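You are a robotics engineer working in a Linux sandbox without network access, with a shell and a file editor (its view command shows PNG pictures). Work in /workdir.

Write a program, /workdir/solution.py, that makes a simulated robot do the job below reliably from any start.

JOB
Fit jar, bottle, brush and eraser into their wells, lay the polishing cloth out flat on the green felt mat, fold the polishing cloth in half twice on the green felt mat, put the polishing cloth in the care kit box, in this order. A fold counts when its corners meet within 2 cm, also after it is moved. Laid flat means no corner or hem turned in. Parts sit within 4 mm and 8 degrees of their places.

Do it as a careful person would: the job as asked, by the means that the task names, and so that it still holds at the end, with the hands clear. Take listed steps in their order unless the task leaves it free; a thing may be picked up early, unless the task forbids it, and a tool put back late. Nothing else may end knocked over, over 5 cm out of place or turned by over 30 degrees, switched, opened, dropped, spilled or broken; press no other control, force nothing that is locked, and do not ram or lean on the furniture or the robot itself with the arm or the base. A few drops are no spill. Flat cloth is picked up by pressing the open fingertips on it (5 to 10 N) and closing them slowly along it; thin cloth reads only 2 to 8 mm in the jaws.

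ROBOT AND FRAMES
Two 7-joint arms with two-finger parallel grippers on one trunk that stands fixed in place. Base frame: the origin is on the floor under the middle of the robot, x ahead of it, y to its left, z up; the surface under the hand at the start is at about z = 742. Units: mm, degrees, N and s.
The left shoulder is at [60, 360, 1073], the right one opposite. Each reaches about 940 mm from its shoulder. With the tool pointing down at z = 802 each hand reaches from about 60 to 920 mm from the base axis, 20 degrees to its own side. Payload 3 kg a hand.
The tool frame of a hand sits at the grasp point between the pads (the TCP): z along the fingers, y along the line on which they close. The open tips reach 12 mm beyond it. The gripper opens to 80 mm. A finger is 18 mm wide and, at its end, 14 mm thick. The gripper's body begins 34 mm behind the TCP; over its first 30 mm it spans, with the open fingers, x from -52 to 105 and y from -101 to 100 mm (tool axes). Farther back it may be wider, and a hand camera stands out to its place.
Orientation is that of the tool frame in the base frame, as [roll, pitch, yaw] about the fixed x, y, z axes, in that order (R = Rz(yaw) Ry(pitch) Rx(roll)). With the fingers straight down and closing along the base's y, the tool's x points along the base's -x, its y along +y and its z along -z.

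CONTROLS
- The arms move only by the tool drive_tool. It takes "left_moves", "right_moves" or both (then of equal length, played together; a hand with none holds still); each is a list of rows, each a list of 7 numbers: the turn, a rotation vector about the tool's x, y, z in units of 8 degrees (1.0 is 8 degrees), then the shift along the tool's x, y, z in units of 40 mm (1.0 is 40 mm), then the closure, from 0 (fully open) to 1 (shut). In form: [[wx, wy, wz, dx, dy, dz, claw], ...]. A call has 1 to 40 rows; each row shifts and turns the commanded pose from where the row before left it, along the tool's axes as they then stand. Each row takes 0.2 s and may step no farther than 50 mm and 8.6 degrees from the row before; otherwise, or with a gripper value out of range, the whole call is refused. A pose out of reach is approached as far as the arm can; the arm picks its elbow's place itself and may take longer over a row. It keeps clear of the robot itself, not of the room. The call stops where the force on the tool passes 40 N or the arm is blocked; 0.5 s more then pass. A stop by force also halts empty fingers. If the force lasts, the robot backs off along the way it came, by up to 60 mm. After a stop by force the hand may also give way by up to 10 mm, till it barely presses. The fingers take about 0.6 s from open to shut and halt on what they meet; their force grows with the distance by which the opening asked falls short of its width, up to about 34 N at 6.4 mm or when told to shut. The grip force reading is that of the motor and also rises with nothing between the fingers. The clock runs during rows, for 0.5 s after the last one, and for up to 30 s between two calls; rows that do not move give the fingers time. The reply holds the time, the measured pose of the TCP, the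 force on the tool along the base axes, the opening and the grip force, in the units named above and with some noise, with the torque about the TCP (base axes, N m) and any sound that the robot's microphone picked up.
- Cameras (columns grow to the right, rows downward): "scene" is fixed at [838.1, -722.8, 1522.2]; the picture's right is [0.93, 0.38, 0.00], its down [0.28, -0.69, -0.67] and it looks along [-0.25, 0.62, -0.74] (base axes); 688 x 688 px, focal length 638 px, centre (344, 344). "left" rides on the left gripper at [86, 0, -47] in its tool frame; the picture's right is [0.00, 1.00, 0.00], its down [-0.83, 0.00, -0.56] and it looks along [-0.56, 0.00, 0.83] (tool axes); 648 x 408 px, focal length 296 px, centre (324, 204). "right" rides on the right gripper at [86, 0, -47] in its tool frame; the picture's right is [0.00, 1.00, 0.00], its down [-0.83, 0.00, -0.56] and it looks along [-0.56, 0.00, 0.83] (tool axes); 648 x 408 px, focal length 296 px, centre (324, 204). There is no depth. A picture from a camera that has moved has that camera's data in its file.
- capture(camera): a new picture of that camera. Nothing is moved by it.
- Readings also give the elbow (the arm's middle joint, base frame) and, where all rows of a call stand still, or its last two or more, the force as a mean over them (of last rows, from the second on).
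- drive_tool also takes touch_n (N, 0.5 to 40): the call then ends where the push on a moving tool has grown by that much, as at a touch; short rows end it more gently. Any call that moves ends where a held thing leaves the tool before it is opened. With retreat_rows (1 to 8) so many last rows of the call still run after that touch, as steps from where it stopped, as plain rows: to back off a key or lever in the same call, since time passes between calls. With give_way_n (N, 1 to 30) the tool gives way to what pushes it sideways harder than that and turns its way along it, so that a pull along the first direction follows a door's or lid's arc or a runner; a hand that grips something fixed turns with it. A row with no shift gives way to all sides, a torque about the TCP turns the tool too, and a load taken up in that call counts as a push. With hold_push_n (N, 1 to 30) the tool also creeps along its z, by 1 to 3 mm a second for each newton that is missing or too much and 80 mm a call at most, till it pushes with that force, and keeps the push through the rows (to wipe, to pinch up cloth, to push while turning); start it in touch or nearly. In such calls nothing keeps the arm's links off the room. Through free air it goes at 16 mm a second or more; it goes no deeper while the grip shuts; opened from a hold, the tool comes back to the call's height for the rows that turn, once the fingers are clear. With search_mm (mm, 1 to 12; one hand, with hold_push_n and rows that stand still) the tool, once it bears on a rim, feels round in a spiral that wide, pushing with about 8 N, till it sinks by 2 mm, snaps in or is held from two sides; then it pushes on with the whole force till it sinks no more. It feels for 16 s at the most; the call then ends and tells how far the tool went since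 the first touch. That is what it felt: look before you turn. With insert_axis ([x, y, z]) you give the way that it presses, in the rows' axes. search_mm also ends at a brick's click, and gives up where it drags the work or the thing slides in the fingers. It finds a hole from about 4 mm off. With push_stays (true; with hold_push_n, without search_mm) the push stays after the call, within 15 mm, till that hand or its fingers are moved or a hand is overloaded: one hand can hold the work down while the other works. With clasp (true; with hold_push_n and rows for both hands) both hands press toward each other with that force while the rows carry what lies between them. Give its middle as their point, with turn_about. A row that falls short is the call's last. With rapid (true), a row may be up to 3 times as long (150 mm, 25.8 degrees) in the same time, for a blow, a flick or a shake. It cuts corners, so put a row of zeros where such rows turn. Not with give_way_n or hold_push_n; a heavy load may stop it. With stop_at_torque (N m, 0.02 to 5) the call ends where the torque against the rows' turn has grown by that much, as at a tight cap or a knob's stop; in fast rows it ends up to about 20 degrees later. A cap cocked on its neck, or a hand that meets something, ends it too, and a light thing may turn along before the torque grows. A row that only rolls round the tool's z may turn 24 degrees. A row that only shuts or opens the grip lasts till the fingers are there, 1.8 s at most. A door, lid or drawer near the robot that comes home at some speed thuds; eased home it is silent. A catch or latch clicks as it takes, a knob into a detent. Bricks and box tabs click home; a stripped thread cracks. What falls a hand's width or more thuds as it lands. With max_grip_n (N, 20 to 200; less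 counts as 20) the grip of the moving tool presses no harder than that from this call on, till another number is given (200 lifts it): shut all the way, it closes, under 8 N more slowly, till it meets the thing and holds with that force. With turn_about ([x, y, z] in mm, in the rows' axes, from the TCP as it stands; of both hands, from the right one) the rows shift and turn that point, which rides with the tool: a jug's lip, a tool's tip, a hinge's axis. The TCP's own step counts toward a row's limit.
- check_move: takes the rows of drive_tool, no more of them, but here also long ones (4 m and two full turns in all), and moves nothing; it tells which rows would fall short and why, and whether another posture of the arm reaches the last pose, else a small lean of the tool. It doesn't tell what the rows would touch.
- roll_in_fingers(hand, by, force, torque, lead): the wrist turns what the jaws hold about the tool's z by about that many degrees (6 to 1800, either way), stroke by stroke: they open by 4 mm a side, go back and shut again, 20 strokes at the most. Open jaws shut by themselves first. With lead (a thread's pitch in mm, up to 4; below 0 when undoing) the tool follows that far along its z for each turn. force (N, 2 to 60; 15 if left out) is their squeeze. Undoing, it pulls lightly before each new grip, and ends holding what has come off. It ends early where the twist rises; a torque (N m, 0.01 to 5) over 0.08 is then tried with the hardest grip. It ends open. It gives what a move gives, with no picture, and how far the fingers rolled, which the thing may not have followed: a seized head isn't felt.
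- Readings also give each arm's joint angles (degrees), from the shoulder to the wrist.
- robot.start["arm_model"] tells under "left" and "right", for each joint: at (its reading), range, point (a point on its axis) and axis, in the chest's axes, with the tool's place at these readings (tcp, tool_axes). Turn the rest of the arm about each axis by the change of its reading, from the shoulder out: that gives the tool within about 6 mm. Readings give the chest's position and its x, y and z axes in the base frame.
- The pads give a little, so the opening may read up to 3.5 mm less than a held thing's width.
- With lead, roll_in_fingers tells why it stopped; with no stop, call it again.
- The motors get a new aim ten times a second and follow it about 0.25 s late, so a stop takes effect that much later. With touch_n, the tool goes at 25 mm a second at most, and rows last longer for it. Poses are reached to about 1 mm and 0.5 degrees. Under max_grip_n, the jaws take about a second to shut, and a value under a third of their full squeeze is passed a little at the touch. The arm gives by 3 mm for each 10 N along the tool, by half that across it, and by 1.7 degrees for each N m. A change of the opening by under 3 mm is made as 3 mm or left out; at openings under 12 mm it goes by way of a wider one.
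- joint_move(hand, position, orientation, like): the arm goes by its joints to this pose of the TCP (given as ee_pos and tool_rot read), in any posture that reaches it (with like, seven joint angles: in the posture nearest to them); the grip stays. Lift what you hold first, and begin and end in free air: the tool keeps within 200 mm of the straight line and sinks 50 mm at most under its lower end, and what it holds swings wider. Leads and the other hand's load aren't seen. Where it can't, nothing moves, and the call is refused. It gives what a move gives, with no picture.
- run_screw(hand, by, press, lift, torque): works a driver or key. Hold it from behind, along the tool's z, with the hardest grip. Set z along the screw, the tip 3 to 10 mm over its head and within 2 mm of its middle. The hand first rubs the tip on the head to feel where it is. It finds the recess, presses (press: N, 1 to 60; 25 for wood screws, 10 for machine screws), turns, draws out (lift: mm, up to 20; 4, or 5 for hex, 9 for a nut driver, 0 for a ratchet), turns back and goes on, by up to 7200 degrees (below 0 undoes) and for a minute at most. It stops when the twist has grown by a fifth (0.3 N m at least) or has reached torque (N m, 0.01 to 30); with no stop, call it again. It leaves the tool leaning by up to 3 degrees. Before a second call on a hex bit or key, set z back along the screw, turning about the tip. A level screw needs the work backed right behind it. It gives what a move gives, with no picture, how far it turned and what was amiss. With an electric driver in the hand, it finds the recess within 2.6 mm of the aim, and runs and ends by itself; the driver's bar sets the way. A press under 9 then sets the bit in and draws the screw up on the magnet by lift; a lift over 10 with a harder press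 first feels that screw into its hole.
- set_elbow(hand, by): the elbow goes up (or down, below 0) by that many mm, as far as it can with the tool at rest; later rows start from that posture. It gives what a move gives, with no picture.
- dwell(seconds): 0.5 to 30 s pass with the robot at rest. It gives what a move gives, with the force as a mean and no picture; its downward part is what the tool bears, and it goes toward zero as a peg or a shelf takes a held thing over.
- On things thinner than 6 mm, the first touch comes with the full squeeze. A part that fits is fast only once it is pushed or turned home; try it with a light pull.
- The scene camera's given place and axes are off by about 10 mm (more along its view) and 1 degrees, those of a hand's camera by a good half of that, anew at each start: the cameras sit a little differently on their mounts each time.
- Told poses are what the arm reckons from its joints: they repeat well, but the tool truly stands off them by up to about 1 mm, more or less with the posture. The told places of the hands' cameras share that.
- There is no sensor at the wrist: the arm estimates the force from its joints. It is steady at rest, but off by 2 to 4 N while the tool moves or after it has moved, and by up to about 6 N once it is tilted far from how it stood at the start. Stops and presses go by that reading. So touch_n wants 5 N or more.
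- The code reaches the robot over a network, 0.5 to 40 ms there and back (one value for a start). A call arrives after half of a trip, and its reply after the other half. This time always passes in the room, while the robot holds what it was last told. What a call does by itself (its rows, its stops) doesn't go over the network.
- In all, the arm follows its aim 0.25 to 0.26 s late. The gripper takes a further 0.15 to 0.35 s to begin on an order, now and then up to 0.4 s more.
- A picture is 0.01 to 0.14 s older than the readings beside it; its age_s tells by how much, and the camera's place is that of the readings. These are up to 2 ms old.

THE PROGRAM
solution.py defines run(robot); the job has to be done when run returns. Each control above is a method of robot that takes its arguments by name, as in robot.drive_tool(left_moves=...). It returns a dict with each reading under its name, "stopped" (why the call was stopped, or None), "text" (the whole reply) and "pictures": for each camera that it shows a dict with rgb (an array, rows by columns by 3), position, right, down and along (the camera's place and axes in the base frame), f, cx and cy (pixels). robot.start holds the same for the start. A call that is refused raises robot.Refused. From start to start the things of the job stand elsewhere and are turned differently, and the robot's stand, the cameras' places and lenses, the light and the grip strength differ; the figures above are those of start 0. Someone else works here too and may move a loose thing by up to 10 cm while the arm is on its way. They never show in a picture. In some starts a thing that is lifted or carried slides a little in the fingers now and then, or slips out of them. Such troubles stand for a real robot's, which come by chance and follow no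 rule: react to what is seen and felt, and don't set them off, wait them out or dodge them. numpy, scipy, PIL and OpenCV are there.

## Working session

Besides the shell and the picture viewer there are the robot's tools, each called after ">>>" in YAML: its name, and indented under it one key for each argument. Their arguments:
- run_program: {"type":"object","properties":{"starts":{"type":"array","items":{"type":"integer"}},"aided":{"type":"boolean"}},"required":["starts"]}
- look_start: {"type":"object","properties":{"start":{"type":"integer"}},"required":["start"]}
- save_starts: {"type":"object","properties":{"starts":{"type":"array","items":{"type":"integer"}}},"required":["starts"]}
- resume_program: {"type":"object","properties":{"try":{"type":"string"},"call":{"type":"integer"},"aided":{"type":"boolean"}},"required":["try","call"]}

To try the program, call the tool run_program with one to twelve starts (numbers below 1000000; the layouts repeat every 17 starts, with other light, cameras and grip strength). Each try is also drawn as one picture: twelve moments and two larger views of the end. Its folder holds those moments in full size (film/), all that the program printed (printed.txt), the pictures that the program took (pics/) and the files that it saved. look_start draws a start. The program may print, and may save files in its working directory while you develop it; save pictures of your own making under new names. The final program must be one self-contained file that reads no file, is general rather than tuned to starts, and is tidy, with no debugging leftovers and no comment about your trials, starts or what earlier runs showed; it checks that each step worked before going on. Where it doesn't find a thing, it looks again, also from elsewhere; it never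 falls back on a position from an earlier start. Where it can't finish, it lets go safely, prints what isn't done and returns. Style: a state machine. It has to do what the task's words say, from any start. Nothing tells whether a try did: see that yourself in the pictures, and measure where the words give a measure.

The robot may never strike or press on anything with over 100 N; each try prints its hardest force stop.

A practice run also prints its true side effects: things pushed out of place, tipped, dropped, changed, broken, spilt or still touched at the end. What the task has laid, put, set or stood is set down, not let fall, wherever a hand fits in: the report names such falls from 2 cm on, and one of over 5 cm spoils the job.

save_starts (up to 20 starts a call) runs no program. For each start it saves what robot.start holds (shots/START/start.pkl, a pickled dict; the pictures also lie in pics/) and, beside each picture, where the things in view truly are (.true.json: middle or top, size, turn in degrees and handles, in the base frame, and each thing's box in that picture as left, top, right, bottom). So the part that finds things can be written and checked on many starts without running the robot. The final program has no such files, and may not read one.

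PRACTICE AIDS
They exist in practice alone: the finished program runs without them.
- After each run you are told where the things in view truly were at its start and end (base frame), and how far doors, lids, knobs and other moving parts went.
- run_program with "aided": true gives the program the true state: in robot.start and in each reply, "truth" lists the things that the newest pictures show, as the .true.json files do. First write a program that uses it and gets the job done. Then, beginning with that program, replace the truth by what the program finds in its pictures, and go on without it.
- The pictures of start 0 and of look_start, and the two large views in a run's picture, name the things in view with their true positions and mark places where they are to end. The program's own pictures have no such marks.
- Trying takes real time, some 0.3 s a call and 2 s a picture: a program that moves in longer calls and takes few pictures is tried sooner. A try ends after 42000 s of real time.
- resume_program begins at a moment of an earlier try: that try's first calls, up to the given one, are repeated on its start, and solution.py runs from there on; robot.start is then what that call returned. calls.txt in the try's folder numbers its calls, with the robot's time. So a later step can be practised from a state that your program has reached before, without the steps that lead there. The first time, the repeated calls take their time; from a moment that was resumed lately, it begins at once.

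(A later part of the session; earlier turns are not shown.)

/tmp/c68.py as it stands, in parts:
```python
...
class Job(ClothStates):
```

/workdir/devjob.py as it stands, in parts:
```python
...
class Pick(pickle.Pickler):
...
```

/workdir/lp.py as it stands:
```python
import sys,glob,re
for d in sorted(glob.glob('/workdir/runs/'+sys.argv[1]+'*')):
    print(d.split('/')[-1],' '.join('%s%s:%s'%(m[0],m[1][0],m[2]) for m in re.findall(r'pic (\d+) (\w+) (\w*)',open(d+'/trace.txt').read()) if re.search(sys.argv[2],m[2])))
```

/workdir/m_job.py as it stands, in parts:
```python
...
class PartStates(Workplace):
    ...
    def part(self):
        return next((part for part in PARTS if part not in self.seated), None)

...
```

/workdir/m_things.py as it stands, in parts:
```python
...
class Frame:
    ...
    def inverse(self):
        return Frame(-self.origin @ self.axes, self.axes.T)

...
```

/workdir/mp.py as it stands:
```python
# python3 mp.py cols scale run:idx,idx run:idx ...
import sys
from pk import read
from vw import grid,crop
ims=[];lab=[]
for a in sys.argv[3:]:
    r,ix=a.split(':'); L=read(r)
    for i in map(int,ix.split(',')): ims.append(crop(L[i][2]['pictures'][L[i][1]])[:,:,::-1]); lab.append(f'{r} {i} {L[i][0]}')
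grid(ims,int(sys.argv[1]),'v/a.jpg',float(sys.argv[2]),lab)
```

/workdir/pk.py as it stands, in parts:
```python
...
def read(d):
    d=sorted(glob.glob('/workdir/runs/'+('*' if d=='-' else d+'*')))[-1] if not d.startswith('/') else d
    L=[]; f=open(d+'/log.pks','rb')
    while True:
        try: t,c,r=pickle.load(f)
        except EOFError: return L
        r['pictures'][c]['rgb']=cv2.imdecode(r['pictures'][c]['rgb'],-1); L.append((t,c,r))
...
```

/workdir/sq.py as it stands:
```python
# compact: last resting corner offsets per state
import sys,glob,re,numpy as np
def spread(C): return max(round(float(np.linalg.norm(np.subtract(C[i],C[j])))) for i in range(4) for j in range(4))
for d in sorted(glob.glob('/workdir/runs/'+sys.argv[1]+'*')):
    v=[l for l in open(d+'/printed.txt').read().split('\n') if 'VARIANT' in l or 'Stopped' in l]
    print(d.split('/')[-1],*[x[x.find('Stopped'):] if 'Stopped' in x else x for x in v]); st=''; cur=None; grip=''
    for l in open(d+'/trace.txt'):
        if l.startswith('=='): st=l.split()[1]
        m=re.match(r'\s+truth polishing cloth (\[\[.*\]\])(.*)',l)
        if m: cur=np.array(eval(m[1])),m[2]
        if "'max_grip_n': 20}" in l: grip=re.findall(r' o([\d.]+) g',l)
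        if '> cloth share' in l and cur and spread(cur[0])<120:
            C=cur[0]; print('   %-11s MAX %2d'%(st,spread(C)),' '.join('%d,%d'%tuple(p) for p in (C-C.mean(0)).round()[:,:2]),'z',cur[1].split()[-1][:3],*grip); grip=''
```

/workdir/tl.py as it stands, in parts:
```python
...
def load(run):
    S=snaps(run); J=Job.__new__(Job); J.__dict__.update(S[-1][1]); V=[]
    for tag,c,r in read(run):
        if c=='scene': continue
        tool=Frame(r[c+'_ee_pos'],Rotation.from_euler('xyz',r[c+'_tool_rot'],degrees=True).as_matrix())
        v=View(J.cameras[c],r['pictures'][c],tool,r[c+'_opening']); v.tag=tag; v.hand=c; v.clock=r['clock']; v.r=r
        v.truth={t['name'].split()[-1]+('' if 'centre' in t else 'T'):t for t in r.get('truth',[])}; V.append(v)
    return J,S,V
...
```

View /workdir/v/a.jpg

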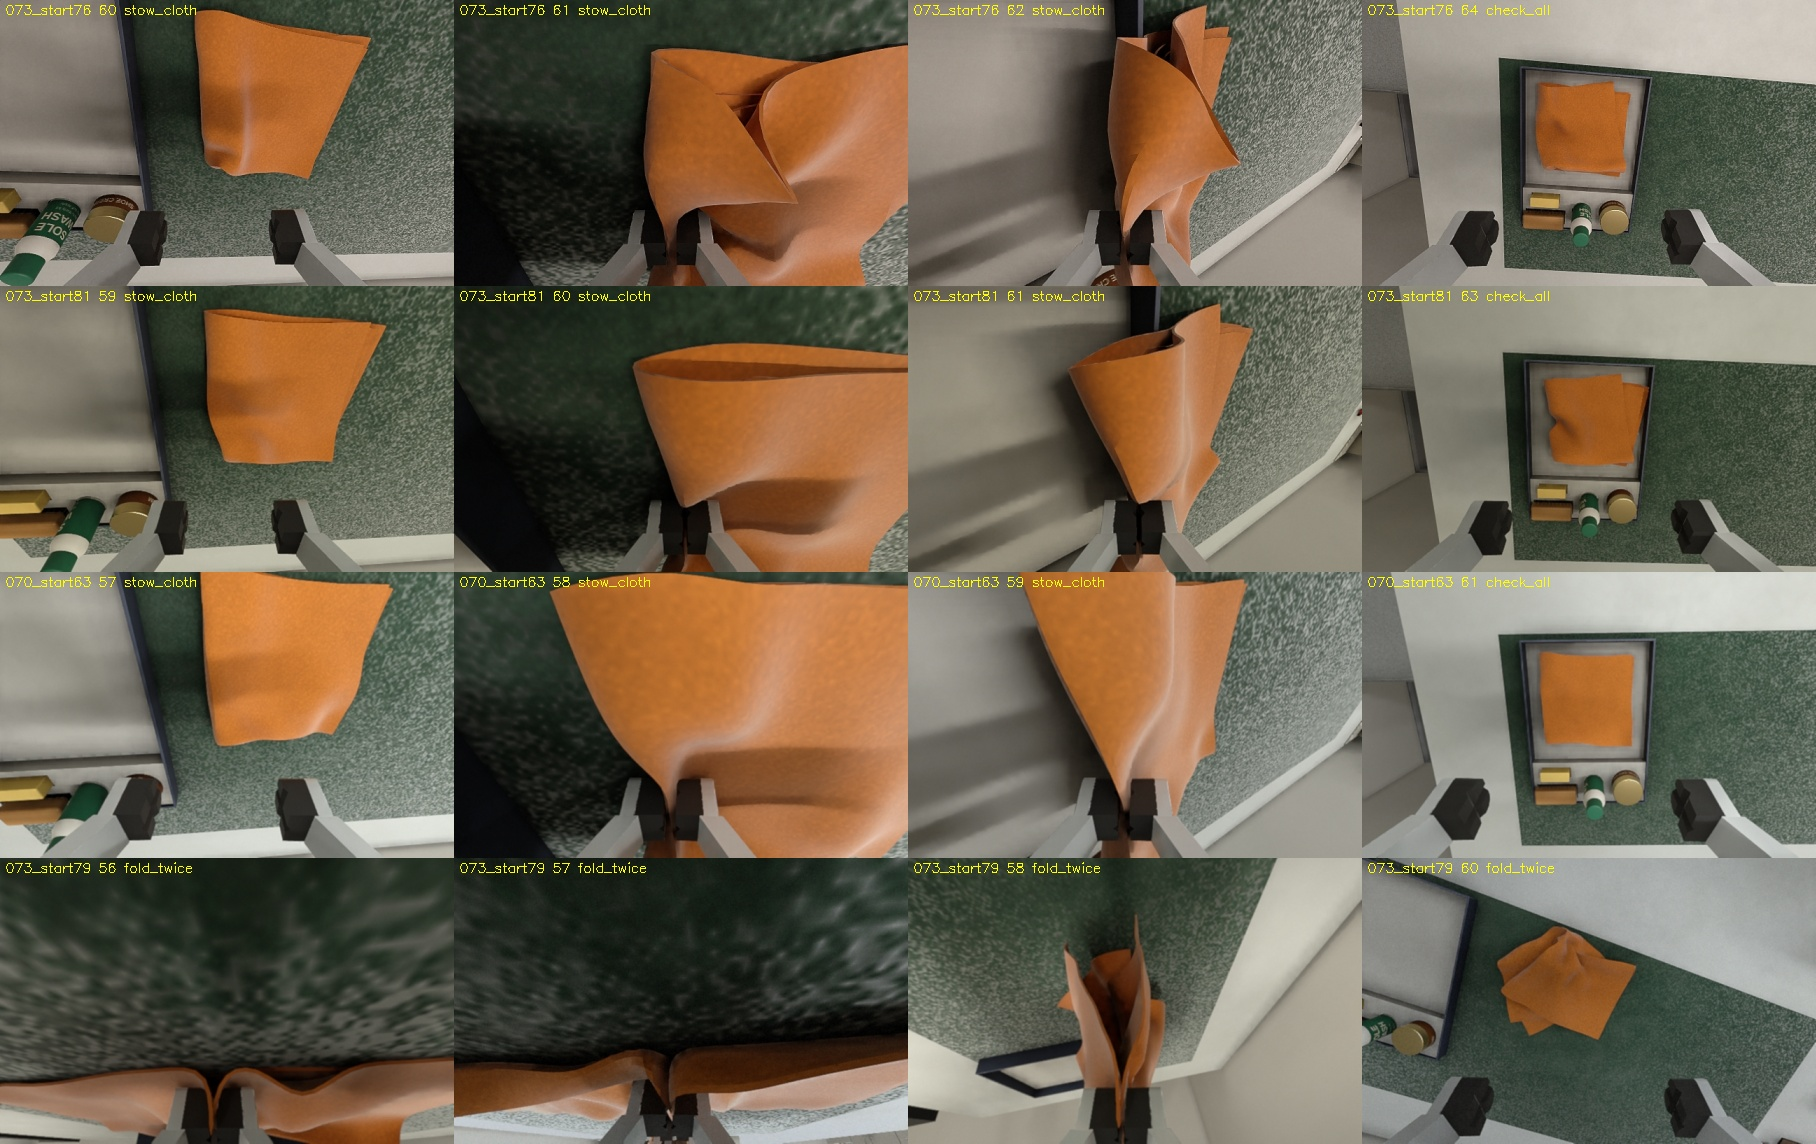

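```bash
cd /workdir && python3 sq.py 068 | grep -v "stow\|check"; for r in 073_start81 073_start83 073_start78; do grep -A12 "^== turn_packet" runs/$r/trace.txt | head -14 | cut -c1-150 | grep -v "n=1 "; sed -n '/^== fold_twice/,/^== ironed/p' runs/$r/trace.txt | grep "truth polishing" | tail -3; done; python3 lp.py 073_start[78][38] "turn_p"
```

```text
068_start37 Stopped: study_cloth does not succeed
068_start38 Stopped: study_cloth does not succeed
068_start39
   fold_twice  MAX 15 2,-6 6,-2 -1,6 -8,0 z 781 3.2 3.2
068_start40
   fold_twice  MAX 15 1,-4 7,-1 0,5 -7,1 z 783 3.3 3.3
068_start41
   fold_twice  MAX 19 4,-4 5,-6 1,5 -11,4 z 781 3.2 3.2
068_start42
   fold_twice  MAX 17 2,0 4,-9 2,6 -8,2 z 777 3.4 3.4
068_start43
   fold_twice  MAX 17 2,-4 9,-2 -3,8 -7,-2 z 778 3.1 3.7
068_start44
   fold_twice  MAX 15 2,-2 6,-6 -2,4 -6,3 z 775 3.0 3.5
068_start45 Stopped: the second fold is not neat
   fold_twice  MAX 99 18,-19 24,-48 -14,32 -28,36 z 785 2.8 3.2
068_start46
   fold_twice  MAX 16 2,-6 5,-2 1,5 -9,3 z 782 3.6 3.6
068_start47
   fold_twice  MAX 24 0,0 8,-8 3,3 -12,5 z 776 3.1 3.1
068_start48
== turn_packet  (after call 206)
#208 t=287.2 real 3 n=6   | r [746.8, 12.6, 890.3] [179.9, 0.1, 174.5] F[-0.7, 0.2, 0.8] o79.6 g0
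#209 t=288.5 real 3 n=3   | r [747.2, 11.9, 774.8] [180.0, 0.0, 174.5] F[-0.1, 0.9, 0.4] o79.6 g0
#210 t=289.8 real 3 n=4   | r [747.4, 11.9, 755.5] [180.0, 0.1, 174.5] F[0.9, 0.7, 0.9] o79.6 g0
#211 t=291.6 real 12 n=6   | r [724.6, 14.6, 755.0] [179.9, 0.1, 174.5] F[1.7, 0.2, 2.0] o79.6 g0
#212 pic 54 right turn_packet
     truth polishing cloth [[716, 71, 744], [719, 65, 749], [715, 70, 749], [703, 73, 743]] 0.26 789.0
     truth care kit box [666, -320, 746]
     truth care kit box [705, -320, 755]
#213 t=293.3 real 8 n=6   | r [738.0, 12.6, 799.8] [180.0, 0.1, 174.5] F[0.2, 0.7, 1.1] o79.6 g0
== tapped (after call 0)
#214 t=294.7 real 3 n=4   | r [738.0, 12.9, 890.4] [179.9, 0.1, 174.5] F[0.7, -0.4, 0.8] o79.6 g0
--
     truth polishing cloth [[717, 71, 745], [725, 65, 748], [718, 71, 749], [703, 73, 743]] 0.27 788.0
     truth polishing cloth [[716, 71, 744], [719, 65, 749], [715, 70, 749], [703, 73, 743]] 0.26 789.0
     truth polishing cloth [[716, 71, 745], [722, 64, 748], [716, 70, 749], [703, 73, 743]] 0.26 789.0
== turn_packet  (after call 209)
#211 t=295.8 real 4 n=5   | r [683.9, 30.5, 890.6] [179.8, -0.1, 179.4] F[0.7, 0.4, -0.1] o80.1 g0
#212 t=297.0 real 3 n=3   | r [683.9, 30.4, 776.3] [179.8, 0.0, 179.4] F[0.5, 1.0, 0.3] o80.1 g0
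#213 t=298.3 real 3 n=4   | r [684.2, 30.2, 755.2] [179.8, 0.0, 179.4] F[0.1, 0.8, 1.2] o80.1 g0
#214 t=300.0 real 12 n=6   | r [661.2, 30.7, 755.3] [179.8, 0.0, 179.4] F[1.3, 0.6, 1.2] o80.1 g0
#215 pic 54 right turn_packet
     truth polishing cloth [[650, 87, 745], [652, 93, 748], [647, 99, 749], [641, 76, 743]] 0.28 780.0
     truth care kit box [616, -270, 746]
     truth care kit box [655, -270, 755]
#216 t=301.8 real 9 n=6   | r [674.5, 30.0, 799.5] [179.8, 0.0, 179.4] F[-0.4, 1.0, 0.5] o80.1 g0
== tapped (after call 0)
#217 t=303.2 real 3 n=4   | r [674.3, 30.7, 890.6] [179.8, 0.0, 179.4] F[-0.9, 1.6, 0.2] o80.1 g0
--
     truth polishing cloth [[651, 87, 745], [659, 93, 747], [649, 100, 748], [642, 76, 743]] 0.29 780.0
     truth polishing cloth [[650, 87, 745], [652, 93, 748], [647, 99, 749], [641, 76, 743]] 0.28 780.0
     truth polishing cloth [[650, 87, 745], [656, 92, 747], [649, 99, 748], [641, 76, 743]] 0.29 780.0
== turn_packet  (after call 207)
#209 t=293.9 real 4 n=5   | r [692.8, 9.4, 889.5] [-180.0, -0.2, 177.7] F[-1.6, 2.8, -1.3] o80.0 g0
#210 t=295.2 real 4 n=3   | r [693.0, 10.2, 774.7] [-180.0, -0.1, 177.7] F[-0.7, 2.7, 0.1] o80.0 g0
#211 t=296.5 real 4 n=4   | r [693.2, 10.5, 755.4] [-180.0, -0.1, 177.7] F[-2.4, 2.6, 1.4] o79.8 g0
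#212 t=298.3 real 12 n=6   | r [670.7, 10.1, 755.4] [-180.0, 0.0, 177.7] F[0.6, 1.6, 2.1] o80.0 g0
#213 pic 55 right turn_packet
     truth polishing cloth [[662, 64, 746], [662, 63, 748], [662, 68, 750], [659, 69, 743]] 0.27 776.0
     truth care kit box [614, -320, 746]
     truth care kit box [653, -320, 755]
#214 t=300.1 real 11 n=6   | r [683.8, 10.5, 799.3] [-180.0, -0.1, 177.7] F[-1.8, 2.8, -1.6] o80.0 g0
== tapped (after call 0)
#215 t=301.4 real 3 n=4   | r [684.1, 9.8, 889.6] [-180.0, -0.1, 177.7] F[0.0, 2.7, -1.6] o80.0 g0
--
     truth polishing cloth [[666, 64, 746], [670, 63, 748], [667, 68, 748], [659, 69, 743]] 0.27 782.0
     truth polishing cloth [[662, 64, 746], [662, 63, 748], [662, 68, 750], [659, 69, 743]] 0.27 776.0
     truth polishing cloth [[664, 64, 746], [665, 62, 747], [663, 67, 748], [659, 69, 743]] 0.28 777.0
073_start73 60r:turn_packet
073_start78 55r:turn_packet 58r:turn_packet
073_start83 54r:turn_packet 57r:turn_packet
```

```bash
cd /workdir && cat > s2.py <<'E'
# fold-2 pinch position relative to true strip corners
import sys,glob,re,numpy as np
for pat in sys.argv[1:]:
  for d in sorted(glob.glob('/workdir/runs/'+pat+'*')):
    L=open(d+'/trace.txt').read().split('\n'); st=''; C=None; done=False; row=None; res=''
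    for l in L:
        if l.startswith('=='):
            st=l.split()[1]
            if row: break
        m=re.match(r'\s+truth polishing cloth (\[\[.*\]\])(.*)',l)
        if m:
            cur=np.array(eval(m[1]),float)
            if row is None: C=cur
            else: last=cur
        if st=='fold_twice' and row is None and "'max_grip_n': 200}" in l:
            P=[np.array(eval(x)) for x in re.findall(r'\| [lr] (\[.*?\])',prev)]; F=[eval(x) for x in re.findall(r'F(\[.*?\])',prev)]
            u=(C[1]+C[2]-C[0]-C[3])[:2]; u/=np.linalg.norm(u); v=np.array([u[1],-u[0]])
            lo=P[0][:2]-(C[0]+C[1])[:2]/2; hi=P[0][:2]-(C[2]+C[3])[:2]/2
            row='inset bot %4.1f top %4.1f along bot %4.1f top %4.1f F %2.0f %2.0f yaw %3.0f'%(lo@v,hi@v,lo@u,hi@u,F[0][2],F[1][2],np.degrees(np.arctan2(u[1],u[0]))); last=C
        if st=='fold_twice' and "'max_grip_n': 20}" in l: res=' '.join(re.findall(r' o([\d.]+) g',l))
        if l.startswith('#'): prev=l
    if row:
        s=max(np.linalg.norm(a-b) for a in last for b in last)
        print(d.split('/')[-1][:3],d[-2:],row,'|',res,'| %.0f'%s, ' '.join('%d,%d'%tuple(p) for p in (last-last.mean(0)).round()[:,:2]) if s<100 else '')
E
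python3 s2.py 068 069 070 073
```

```text
068 39 inset bot  6.7 top 11.5 along bot -1.7 top  4.0 F 28 28 yaw  -2 | 3.2 3.2 | 15 2,-6 6,-2 -1,6 -8,0
068 40 inset bot  9.0 top 12.4 along bot -0.2 top  3.9 F 29 28 yaw  -1 | 3.3 3.3 | 15 1,-4 7,-1 0,5 -7,1
068 41 inset bot  8.9 top 12.8 along bot  0.8 top  6.9 F 26 28 yaw  -1 | 3.2 3.2 | 19 4,-4 5,-6 1,5 -11,4
068 42 inset bot 11.0 top 14.4 along bot -0.7 top  4.4 F 22 22 yaw  -1 | 3.4 3.4 | 17 2,0 4,-9 2,6 -8,2
068 43 inset bot  8.1 top 13.0 along bot  0.2 top  5.8 F 20 26 yaw  -1 | 3.1 3.7 | 17 2,-4 9,-2 -3,8 -7,-2
068 44 inset bot  8.1 top 12.4 along bot  1.4 top  7.0 F 30 30 yaw  -1 | 3.0 3.5 | 15 2,-2 6,-6 -2,4 -6,3
068 45 inset bot  8.0 top 13.0 along bot -1.9 top  1.2 F 31 23 yaw  -1 | 2.8 3.2 | 99 18,-19 24,-48 -14,32 -28,36
068 46 inset bot  9.8 top 12.7 along bot -1.1 top  5.5 F 22 28 yaw  -1 | 3.6 3.6 | 16 2,-6 5,-2 1,5 -9,3
068 47 inset bot  7.8 top 12.2 along bot -1.9 top  4.2 F 30 25 yaw  -1 | 3.1 3.1 | 24 0,0 8,-8 3,3 -12,5
069 49 inset bot 17.7 top 23.0 along bot -2.6 top  3.6 F 29 26 yaw  -2 | 5.6 2.2 | 28 1,2 12,-8 1,0 -13,4
069 50 inset bot 16.6 top 21.9 along bot -2.5 top  5.1 F 26 26 yaw  -1 | 14.5 2.2 | 312 
069 51 inset bot 18.7 top 23.1 along bot -1.2 top  4.8 F 29 26 yaw  -1 | 14.1 2.2 | 309 
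069 52 inset bot 17.2 top 21.7 along bot -1.1 top  4.4 F 28 28 yaw  -1 | 4.7 2.1 | 36 2,-16 14,6 -4,20 -10,-11
069 53 inset bot 18.7 top 22.1 along bot  0.1 top  5.7 F 28 26 yaw  -1 | 6.7 2.2 | 30 3,-10 11,8 -3,14 -12,-12
069 54 inset bot 15.8 top 20.8 along bot -1.5 top  2.1 F 30 28 yaw  -2 | 2.4 2.7 | 307 
069 56 inset bot 13.9 top 21.4 along bot  0.1 top  4.1 F 27 22 yaw  -0 | 4.9 3.2 | 22 -4,-2 6,4 4,8 -7,-10
069 57 inset bot 19.6 top 24.0 along bot  1.0 top  6.1 F 26 27 yaw  -1 | 3.4 2.1 | 33 10,-7 12,-3 -16,14 -4,-4
069 58 inset bot 15.3 top 21.6 along bot -4.0 top  4.6 F 28 26 yaw  -1 | 2.3 2.2 | 312 
069 59 inset bot 16.4 top 22.3 along bot  1.0 top  6.1 F 25 24 yaw  -1 | 3.7 2.2 | 33 8,-6 15,-8 -8,16 -14,-2
069 60 inset bot 17.5 top 21.4 along bot  0.0 top  6.6 F 27 28 yaw  -1 | 13.3 2.3 | 310 
070 61 inset bot 10.5 top 14.9 along bot  0.2 top  3.8 F 26 31 yaw  -1 | 3.6 3.1 | 14 2,-3 5,-2 -1,3 -7,3
070 62 inset bot 11.4 top 15.2 along bot -2.4 top  4.3 F 26 29 yaw  -2 | 3.2 3.5 | 21 3,-1 7,-7 1,3 -10,5
070 63 inset bot 10.8 top 15.3 along bot -1.3 top  2.8 F 28 26 yaw  -1 | 3.5 2.7 | 14 0,-6 5,2 -1,8 -3,-4
070 64 inset bot  7.2 top 11.2 along bot  0.5 top  4.5 F 27 25 yaw  -1 | 3.2 2.9 | 23 2,0 6,-8 4,4 -12,5
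070 66 inset bot  8.6 top 13.5 along bot  1.5 top  6.5 F 26 26 yaw  -1 | 15.0 3.6 | 264 
070 67 inset bot 13.2 top 15.7 along bot -0.9 top  5.1 F 28 27 yaw  -0 | 15.2 3.4 | 276 
070 68 inset bot  7.4 top 11.8 along bot  0.4 top  4.0 F 23 26 yaw  -1 | 14.5 14.3 | 263 
070 69 inset bot  9.3 top 13.4 along bot -2.7 top  2.2 F 28 25 yaw -11 | 14.7 3.5 | 273 
070 70 inset bot  9.8 top 13.2 along bot  0.9 top  5.0 F 24 28 yaw  -1 | 14.7 13.8 | 259 
070 71 inset bot 10.8 top 15.2 along bot -1.7 top  4.3 F 26 25 yaw  -1 | 14.6 12.3 | 266 
070 72 inset bot 10.2 top 12.5 along bot -2.5 top  2.6 F 32 28 yaw  -1 | 3.2 3.2 | 25 2,-2 12,-8 -2,10 -12,0
073 73 inset bot 12.0 top 15.4 along bot  0.2 top  5.7 F 27 26 yaw  -1 | 3.4 2.9 | 17 3,-1 6,-5 -3,1 -7,4
073 74 inset bot 10.3 top 14.1 along bot -0.4 top  3.8 F 29 26 yaw  -3 | 3.2 2.2 | 14 6,-4 3,-2 -2,7 -7,0
073 75 inset bot 12.9 top 16.7 along bot  1.1 top  5.3 F 26 27 yaw  -2 | 3.7 3.0 | 16 0,-2 6,-6 -3,2 -4,5
073 76 inset bot 11.2 top 14.6 along bot  1.4 top  4.0 F 23 24 yaw  -1 | 3.6 2.2 | 14 -1,1 6,-1 3,-3 -7,2
073 78 inset bot 12.4 top 15.8 along bot -0.0 top  4.5 F 25 28 yaw  -1 | 3.4 3.5 | 13 0,-2 4,-3 2,2 -6,3
073 79 inset bot 11.4 top 16.1 along bot -3.6 top  3.6 F 31 23 yaw  -7 | 2.7 2.4 | 162 
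073 80 inset bot 12.6 top 14.9 along bot -1.9 top  3.2 F 24 28 yaw  -2 | 3.4 2.9 | 13 4,-2 5,-3 -3,3 -6,1
073 81 inset bot 12.6 top 16.0 along bot -1.1 top  3.9 F 28 25 yaw  -1 | 4.0 2.5 | 24 1,1 9,-5 2,1 -13,3
073 82 inset bot 12.1 top 17.5 along bot -1.9 top  4.2 F 27 30 yaw  -1 | 2.4 2.1 | 289 
073 83 inset bot 13.4 top 16.8 along bot -0.7 top  5.9 F 27 23 yaw  -1 | 3.6 2.7 | 25 1,-2 9,4 -1,11 -8,-13
073 84 inset bot 12.7 top 15.6 along bot -1.3 top  3.8 F 25 22 yaw  -1 | 3.4 3.1 | 17 2,0 7,-4 0,2 -8,2
```

```bash
cd /workdir && sed -n '/^== take_part eraser/,$p' runs/073_start77/trace.txt | cut -c1-215 | grep -v "cpu\|truth [^s]\|truth s[ho]" | head -100; python3 lp.py 073_start77 "ins|let|stand"
```

```text
== take_part eraser (after call 130)
#131 t=167.2 real 1 n=1   | r [773.9, -490.9, 889.6] [-180.0, 0.3, -90.4] F[0.7, -1.7, -0.5] o35.3 g0 stops so far: 1, the hardest at 40 N
#132 t=170.0 real 5 n=11   | r [748.4, -64.5, 890.5] [179.8, 28.0, -124.2] F[-2.2, 0.3, -2.1] o72.2 g0 stops so far: 1, the hardest at 40 N
#133 pic 39 right take_part
#134 t=171.3 real 2 n=4   | r [748.6, -63.9, 812.2] [179.8, 28.0, -124.2] F[-0.4, 1.1, -1.2] o72.2 g0 stops so far: 1, the hardest at 40 N
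#135 pic 40 right take_part
#136 t=172.1 real 1 n=1   | r [747.3, -64.2, 802.5] [179.8, 28.0, -123.7] F[0.5, 1.3, 0.0] o72.2 g0 stops so far: 1, the hardest at 40 N
#137 t=173.8 real 4 n=6 {'touch_n': 10}  | r [747.5, -64.0, 777.1] [179.8, 28.0, -123.7] F[0.7, 0.1, 1.5] o72.2 g0 stops so far: 1, the hardest at 40 N
#138 t=174.7 real 2 n=2   | r [748.8, -63.4, 776.9] [179.8, 28.0, -123.2] F[-0.3, 0.1, 2.1] o72.2 g0 stops so far: 1, the hardest at 40 N
#139 t=176.3 real 4 n=1 {'max_grip_n': 30}  | r [748.6, -62.9, 776.9] [-179.8, 28.0, -123.0] F[-0.5, 0.3, 1.4] o45.6 g28 stops so far: 1, the hardest at 40 N
#140 pic 41 right take_part
== carry_part eraser (after call 140)
#141 t=183.0 real 20 n=30   | r [737.8, -479.5, 814.7] [-180.0, 27.9, -179.9] F[1.4, 0.3, -0.2] o45.9 g27 stops so far: 1, the hardest at 40 N
== insert_part eraser (after call 141)
#142 pic 42 right insert_part
     truth suede eraser [738, -480, 795]
#143 t=184.8 real 6 n=4   | r [733.6, -480.1, 805.7] [-179.8, 43.9, -179.4] F[2.3, 0.6, 0.2] o45.9 g27 stops so far: 1, the hardest at 40 N
#144 t=185.7 real 3 n=2   | r [732.4, -480.2, 805.5] [-179.8, 43.9, 180.0] F[2.9, -0.3, 0.7] o45.9 g27 stops so far: 1, the hardest at 40 N
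#145 t=186.6 real 3 n=2   | r [732.6, -480.1, 804.7] [179.7, 44.1, 179.3] F[2.3, 0.0, 0.4] o45.9 g27 stops so far: 1, the hardest at 40 N
#146 t=187.6 real 2 n=2   | r [732.8, -479.7, 804.6] [179.7, 44.1, 179.9] F[1.9, -0.4, 0.2] o45.9 g27 stops so far: 1, the hardest at 40 N
#147 t=188.5 real 2 n=2   | r [732.8, -479.7, 804.6] [179.7, 44.1, 179.9] F[2.0, -0.3, 0.2] o45.9 g27 stops so far: 1, the hardest at 40 N
#148 t=189.4 real 2 n=2   | r [732.4, -480.6, 804.5] [179.7, 44.1, 179.9] F[2.1, -0.2, 0.1] o45.9 g26 stops so far: 1, the hardest at 40 N
#149 t=190.7 real 4 n=4 {'touch_n': 6}  | r [732.3, -480.4, 796.9] [180.0, 44.3, 180.0] F[0.4, 1.1, 4.6] o45.9 g26 stops so far: 1, the hardest at 40 N
#150 t=191.7 real 5 n=5 {'touch_n': 7} stopped in row 3 (right hand): the force on the tool changed by as much as was asked; the commanded pose now lies on the row's line, as far along as the tool got | r [732.0, -4
#151 t=192.8 real 5 n=3   | r [732.8, -479.4, 808.0] [179.9, 44.2, 180.0] F[3.0, 0.0, -0.3] o45.9 g27 stops so far: 1, the hardest at 40 N
== insert_part eraser (after call 151)
#152 pic 43 right insert_part
     truth suede eraser [739, -480, 790]
#153 t=194.7 real 7 n=4   | r [737.3, -478.4, 805.9] [-179.6, 28.0, -180.0] F[2.2, 1.1, -2.1] o45.9 g27 stops so far: 1, the hardest at 40 N
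#154 t=195.7 real 3 n=2   | r [736.5, -478.0, 804.6] [-179.6, 28.0, -180.0] F[2.9, 1.8, -1.4] o45.9 g27 stops so far: 1, the hardest at 40 N
#155 t=196.6 real 4 n=2   | r [736.2, -478.7, 805.8] [179.9, 28.2, 179.7] F[3.0, 2.9, -0.9] o45.9 g27 stops so far: 1, the hardest at 40 N
#156 t=198.0 real 6 n=4 {'touch_n': 6} stopped in row 4 (right hand): the force on the tool changed by as much as was asked; the commanded pose now lies on the row's line, as far along as the tool got | r [736.2, -4
#157 t=199.1 real 4 n=3   | r [736.2, -478.4, 808.7] [-179.9, 27.8, 179.8] F[2.4, 1.7, 0.4] o45.9 g27 stops so far: 1, the hardest at 40 N
== insert_part eraser (after call 157)
#158 pic 44 right insert_part
     truth suede eraser [737, -479, 789]
#159 t=200.7 real 6 n=3   | r [747.5, -481.5, 806.3] [179.5, 12.7, 179.8] F[-1.2, 0.5, 4.6] o45.9 g27 stops so far: 1, the hardest at 40 N
#160 t=201.8 real 6 n=4 {'touch_n': 6} stopped in row 3 (right hand): the force on the tool changed by as much as was asked; the commanded pose now lies on the row's line, as far along as the tool got | r [747.9, -4
#161 t=202.8 real 4 n=2   | r [746.0, -480.2, 807.2] [-179.6, 12.5, 179.8] F[-0.2, 0.9, 2.5] o45.9 g27 stops so far: 1, the hardest at 40 N
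== insert_part eraser (after call 161)
#162 pic 45 right insert_part
     truth suede eraser [742, -481, 788]
#163 t=204.2 real 7 n=3   | r [737.0, -476.4, 803.1] [-179.0, 27.6, 179.8] F[2.0, 0.2, -1.7] o45.9 g26 stops so far: 1, the hardest at 40 N
#164 t=205.1 real 3 n=2   | r [738.1, -477.3, 804.3] [-179.5, 27.8, 179.5] F[2.2, 0.1, -0.3] o45.9 g27 stops so far: 1, the hardest at 40 N
#165 t=206.6 real 5 n=4 {'touch_n': 6} stopped in row 4 (right hand): the force on the tool changed by as much as was asked; the commanded pose now lies on the row's line, as far along as the tool got | r [737.9, -4
#166 t=207.5 real 4 n=2   | r [738.0, -477.9, 807.0] [-179.8, 28.0, 179.8] F[2.7, -0.1, -1.4] o45.9 g26 stops so far: 1, the hardest at 40 N
== insert_part eraser (after call 166)
#167 pic 46 right insert_part
     truth suede eraser [739, -478, 788]
#168 t=209.2 real 5 n=3   | r [729.0, -476.2, 806.5] [-179.8, 26.9, 179.7] F[2.1, -0.2, 0.2] o45.9 g27 stops so far: 1, the hardest at 40 N
#169 t=211.0 real 7 n=4 {'touch_n': 6} stopped in row 4 (right hand): the force on the tool changed by as much as was asked; the commanded pose now lies on the row's line, as far along as the tool got | r [728.9, -4
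#170 t=212.2 real 4 n=3  stopped in row 3 (right hand): the held thing left the tool; the commanded pose is now the measured one | r [729.0, -476.3, 809.3] [-180.0, 26.5, 179.6] F[1.7, 0.4, 0.1] o37.8 g0 stops so fa
== let_go eraser (after call 170)
#171 t=213.5 real 3 n=1   | r [728.8, -476.2, 809.3] [-180.0, 26.5, 179.6] F[1.8, 0.3, 0.0] o45.9 g0 stops so far: 1, the hardest at 40 N
#172 t=215.0 real 3 n=5   | r [728.6, -476.2, 890.3] [-180.0, 26.5, 179.6] F[1.3, 0.4, -0.2] o45.9 g0 stops so far: 1, the hardest at 40 N
#173 pic 47 right let_go
     truth suede eraser [741, -479, 771]
== choose_part eraser (after call 173)
== inspect_part eraser (after call 173)
#174 t=216.2 real 2 n=1   | r [728.7, -476.3, 890.3] [-180.0, 26.5, 179.6] F[1.3, 0.4, -0.1] o45.9 g0 stops so far: 1, the hardest at 40 N
#175 t=218.3 real 4 n=8   | r [687.6, -418.0, 909.6] [179.9, 15.2, 124.8] F[1.0, 0.4, 0.5] o79.8 g0 stops so far: 1, the hardest at 40 N
#176 pic 48 right inspect_part
#177 t=219.0 real 2 n=1   | r [687.6, -417.9, 909.6] [179.9, 15.2, 124.9] F[1.0, 0.4, 0.5] o79.8 g0 stops so far: 1, the hardest at 40 N
#178 t=221.6 real 6 n=10   | r [659.3, -495.2, 910.2] [-179.9, 15.0, -164.6] F[1.4, 0.2, -0.6] o79.8 g0 stops so far: 1, the hardest at 40 N
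#179 pic 49 right inspect_part
#180 t=222.3 real 2 n=1   | r [659.4, -494.9, 910.1] [-179.9, 14.9, -164.7] F[1.4, 0.5, -0.5] o79.8 g0 stops so far: 1, the hardest at 40 N
#181 t=225.0 real 6 n=11   | r [734.9, -547.6, 908.9] [179.9, 15.1, -84.9] F[-0.7, 2.2, 0.7] o79.8 g0 stops so far: 1, the hardest at 40 N
#182 pic 50 right inspect_part
== choose_part eraser (after call 182)
== take_part eraser (after call 182)
#183 t=228.9 real 9 n=1   | l [429.7, 420.0, 999.9] [179.8, -0.1, 179.9] F[0.3, 0.5, 1.2] o80.1 g0 | r [734.9, -547.8, 909.0] [179.9, 15.1, -85.0] F[-0.7, 2.0, 0.5] o79.8 g0 stops so far: 1, the hardest at 40 N
#184 t=232.2 real 7 n=14   | l [429.7, 420.0, 999.9] [179.8, -0.1, 179.9] F[0.7, -0.2, -0.7] o80.1 g0 | r [430.8, -439.8, 1000.4] [179.6, 0.0, 180.0] F[-0.4, 1.7, -0.4] o79.8 g0 stops so far: 1, the hardest at 40 N
073_start77 13r:insert_part 14r:let_go 18r:insert_part 19r:inspect_part 20r:inspect_part 21r:inspect_part 25r:let_go 26r:inspect_part 27r:inspect_part 28r:inspect_part 32r:insert_part 33r:let_go 37r:insert_part 38r:let_go 42r:insert_part 43r:insert_part 44r:insert_part 45r:insert_part 46r:insert_part 47r:let_go 48r:inspect_part 49r:inspect_part 50r:inspect_part
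```

```bash
cd /workdir && sed -n '/^== take_part brush/,/^== take_part eraser/p' runs/073_start80/trace.txt | cut -c1-215 | grep -v "cpu\|truth [^p]\|truth polishing" | head -70; python3 lp.py 073_start80 "ins|let|stand"
```

```text
== take_part brush (after call 64)
#65 t=84.9 real 3 n=1   | r [758.0, -361.4, 889.5] [179.9, -0.1, -164.7] F[0.5, -0.6, 0.1] o40.1 g0
#66 t=87.2 real 6 n=8   | r [640.4, -111.7, 889.7] [-179.9, 0.1, 160.2] F[-0.7, -0.4, -0.4] o50.2 g0
#67 pic 20 right take_part
#68 t=88.6 real 3 n=4   | r [640.8, -112.1, 810.0] [-179.9, 0.1, 160.3] F[-0.9, 0.2, -0.2] o50.2 g0
#69 pic 21 right take_part
#70 t=89.4 real 1 n=1   | r [640.4, -111.0, 800.3] [-179.9, 0.1, 160.3] F[-1.5, 0.6, 0.3] o50.2 g0
#71 t=91.1 real 3 n=6 {'touch_n': 10}  | r [640.6, -111.3, 774.4] [180.0, 0.1, 160.3] F[-1.0, 0.0, 0.4] o50.2 g0
#72 t=92.9 real 5 n=1 {'max_grip_n': 30}  | r [640.6, -111.3, 774.3] [180.0, 0.1, 160.2] F[-1.1, 0.0, 0.5] o27.2 g33
#73 pic 22 right take_part
== carry_part brush (after call 73)
#74 t=94.5 real 5 n=34  stopped in row 5 (right hand): the held thing left the tool; the commanded pose is now the measured one | r [641.5, -119.4, 790.4] [-179.9, -0.1, 172.0] F[0.4, -0.1, 0.4] o0.0 g24
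== let_go brush (after call 74)
#75 t=96.1 real 4 n=5   | r [641.3, -119.2, 889.9] [-179.9, -0.1, 172.0] F[0.3, -1.3, -1.5] o0.0 g25
#76 pic 23 right let_go
     truth polish brush [652, -121, 760]
== choose_part brush (after call 76)
== inspect_part brush (after call 76)
#77 t=97.3 real 3 n=1   | r [641.3, -119.1, 889.8] [-179.9, -0.1, 172.0] F[0.3, -1.3, -1.5] o0.0 g25
#78 t=99.0 real 4 n=6   | r [597.8, -76.2, 910.3] [179.7, 15.2, 140.8] F[0.6, -0.4, -1.1] o80.0 g0
#79 pic 24 right inspect_part
#80 t=99.8 real 1 n=1   | r [597.9, -76.5, 910.5] [179.7, 15.2, 140.8] F[0.6, 0.0, -1.2] o80.0 g0
#81 t=102.3 real 6 n=10   | r [592.3, -157.0, 909.2] [179.8, 15.1, -149.3] F[-1.3, 1.8, -0.6] o80.0 g0
#82 pic 25 right inspect_part
#83 t=103.1 real 2 n=1   | r [592.2, -156.9, 909.2] [179.8, 15.0, -149.3] F[-1.3, 1.9, -0.5] o80.0 g0
#84 t=106.1 real 6 n=12   | r [678.8, -187.4, 910.1] [179.7, 14.6, -68.6] F[-1.1, -0.1, -0.3] o80.0 g0
#85 pic 26 right inspect_part
== choose_part brush (after call 85)
== take_part brush (after call 85)
#86 t=110.2 real 8 n=1   | r [678.8, -187.4, 910.3] [179.8, 14.6, -68.7] F[-1.2, 0.0, -0.3] o80.0 g0
#87 t=114.1 real 7 n=17   | r [640.3, -118.4, 889.9] [-179.9, 0.0, 168.8] F[-0.8, 0.0, -0.3] o50.0 g0
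#88 pic 27 right take_part
#89 t=115.5 real 3 n=4   | r [640.1, -118.4, 809.7] [-179.9, 0.0, 168.9] F[-0.4, 0.0, -0.5] o50.0 g0
#90 pic 28 right take_part
#91 t=116.3 real 2 n=1   | r [640.5, -118.4, 801.0] [180.0, 0.0, 168.4] F[-0.5, -0.7, 1.0] o50.0 g0
#92 t=118.1 real 4 n=6 {'touch_n': 10}  | r [639.7, -118.2, 775.2] [180.0, 0.0, 168.4] F[-0.6, -1.2, 1.8] o50.0 g0
#93 t=119.0 real 2 n=2   | r [639.8, -119.4, 775.1] [-180.0, 0.0, 169.0] F[-0.6, -0.7, 1.2] o50.0 g0
#94 t=120.6 real 4 n=1 {'max_grip_n': 30}  | r [639.8, -119.4, 775.1] [-179.9, 0.0, 168.9] F[-0.6, -0.7, 1.2] o27.2 g33
#95 pic 29 right take_part
     truth polish brush [652, -122, 760]
== carry_part brush (after call 95)
#96 t=123.6 real 8 n=34  stopped in row 13 (right hand): the held thing left the tool; the commanded pose is now the measured one | r [602.1, -317.7, 816.3] [179.6, 0.1, -155.4] F[-0.2, 0.5, -0.4] o0.0 g23
== let_go brush (after call 96)
#97 t=125.0 real 2 n=4   | r [601.4, -317.7, 890.1] [179.6, 0.1, -155.4] F[-1.0, 0.2, -1.2] o0.0 g23
#98 pic 30 right let_go
     truth polish brush [617, -236, 756]
== choose_part eraser (after call 98)
== take_part eraser (after call 98)
073_start80 13r:insert_part 14r:let_go 18r:insert_part 19r:let_go 23r:let_go 24r:inspect_part 25r:inspect_part 26r:inspect_part 30r:let_go 34r:insert_part 35r:let_go 36r:inspect_part 37r:inspect_part 38r:inspect_part
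```

```bash
cd /workdir && cat pk.py; grep -n "force on the tool passed\|40 N" runs/073_start77/trace.txt | head -3 | cut -c1-400; cat > t13.py <<'E'
from tl import *
import sys
np.set_printoptions(precision=1,suppress=True,linewidth=200)
import glob
out=[]
for d in sorted(sum((glob.glob('/workdir/runs/%s*'%p) for p in sys.argv[1:]),[])):
    r=d.split('/')[-1]
    try: J,S,V=load(r)
    except Exception as e: print(r,e); continue
    for n,st in S:
        if n!='insert_part': continue
        K=Job.__new__(Job); K.__dict__.update(st); t=K.arms.reading['clock']; h=K.hold
        v=next(v for v in V if v.tag=='insert_part' and v.clock>=t-0.01); f=[u for u in V if u.tag=='take_part' and u.clock<t][-1]
        def mid(v):
            T=v.truth.get(h.part.name); return v.tool.inverse()(T['centre']) if T else np.full(3,np.nan)
        for u in (v,f): u.truth=u.truth; u.r=None
        out.append((r,h,f,v,mid(v)-mid(f)))
        for u in (v,f): u.__dict__.pop('colours',None)
with open('/tmp/held.pkl','wb') as fh: Pick(fh).dump(out)
print(len(out), out[0][3].truth['jar'])
E
python3 t13.py 068 069 070 073
```

```text
import pickle,cv2,sys,glob,numpy as np
from vw import grid,crop
def read(d):
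    d=sorted(glob.glob('/workdir/runs/'+('*' if d=='-' else d+'*')))[-1] if not d.startswith('/') else d
    L=[]; f=open(d+'/log.pks','rb')
    while True:
        try: t,c,r=pickle.load(f)
        except EOFError: return L
        r['pictures'][c]['rgb']=cv2.imdecode(r['pictures'][c]['rgb'],-1); L.append((t,c,r))
if __name__=='__main__':
    L=read(sys.argv[1]); cols=int(sys.argv[2]); sc=float(sys.argv[3]); sel=sys.argv[4:]
    idx=[]
    for s in sel:
        if ':' in s: idx+=list(range(len(L)))[slice(*[int(x) if x else None for x in s.split(':')])]
        elif s.lstrip('-').isdigit(): idx.append(int(s)%len(L))
        else: idx+=[i for i,l in enumerate(L) if s in l[:2]]
    idx=idx or range(len(L))
    grid([crop(L[i][2]['pictures'][L[i][1]])[:,:,::-1] for i in idx],cols,'v/a.jpg',sc,[f'{i} {L[i][0]}' for i in idx])
128:#56 t=77.2 real 8 n=21  stopped in row 8 (right hand): the force on the tool passed its limit at 40 N (the readings are from after the stop); the commanded pose is now the measured one | r [652.5, -418.7, 825.1] [-179.9, -0.2, -150.0] F[-0.9, 0.5, 9.3] o31.9 g28 stops so far: 1, the hardest at 40 N
131:#57 t=79.5 real 8 n=40 {'touch_n': 6} stopped in row 9 (right hand): the force on the tool changed by as much as was asked; the commanded pose now lies on the row's line, as far along as the tool got | r [659.0, -397.2, 825.2] [-180.0, -0.3, -150.0] F[0.9, 1.3, 2.8] o31.9 g28 stops so far: 1, the hardest at 40 N
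134:#58 t=80.7 real 4 n=1   | r [658.2, -397.6, 823.1] [-180.0, -0.3, -150.0] F[1.3, 0.5, 0.9] o51.8 g0 stops so far: 1, the hardest at 40 N
226 {'name': 'shoe cream jar', 'centre': [758.0, -204.0, 801.0], 'size': [50.0, 50.0, 43.0], 'yaw': -170.0, 'tilt': 1, 'foot_top_z': [779.0, 822.0]}
```

```bash
cd /workdir && python3 mp.py 3 0.8 073_start77:41,42,43,44,47,49 073_start80:30 073_start77:18,19
```

```text
(no output)
```

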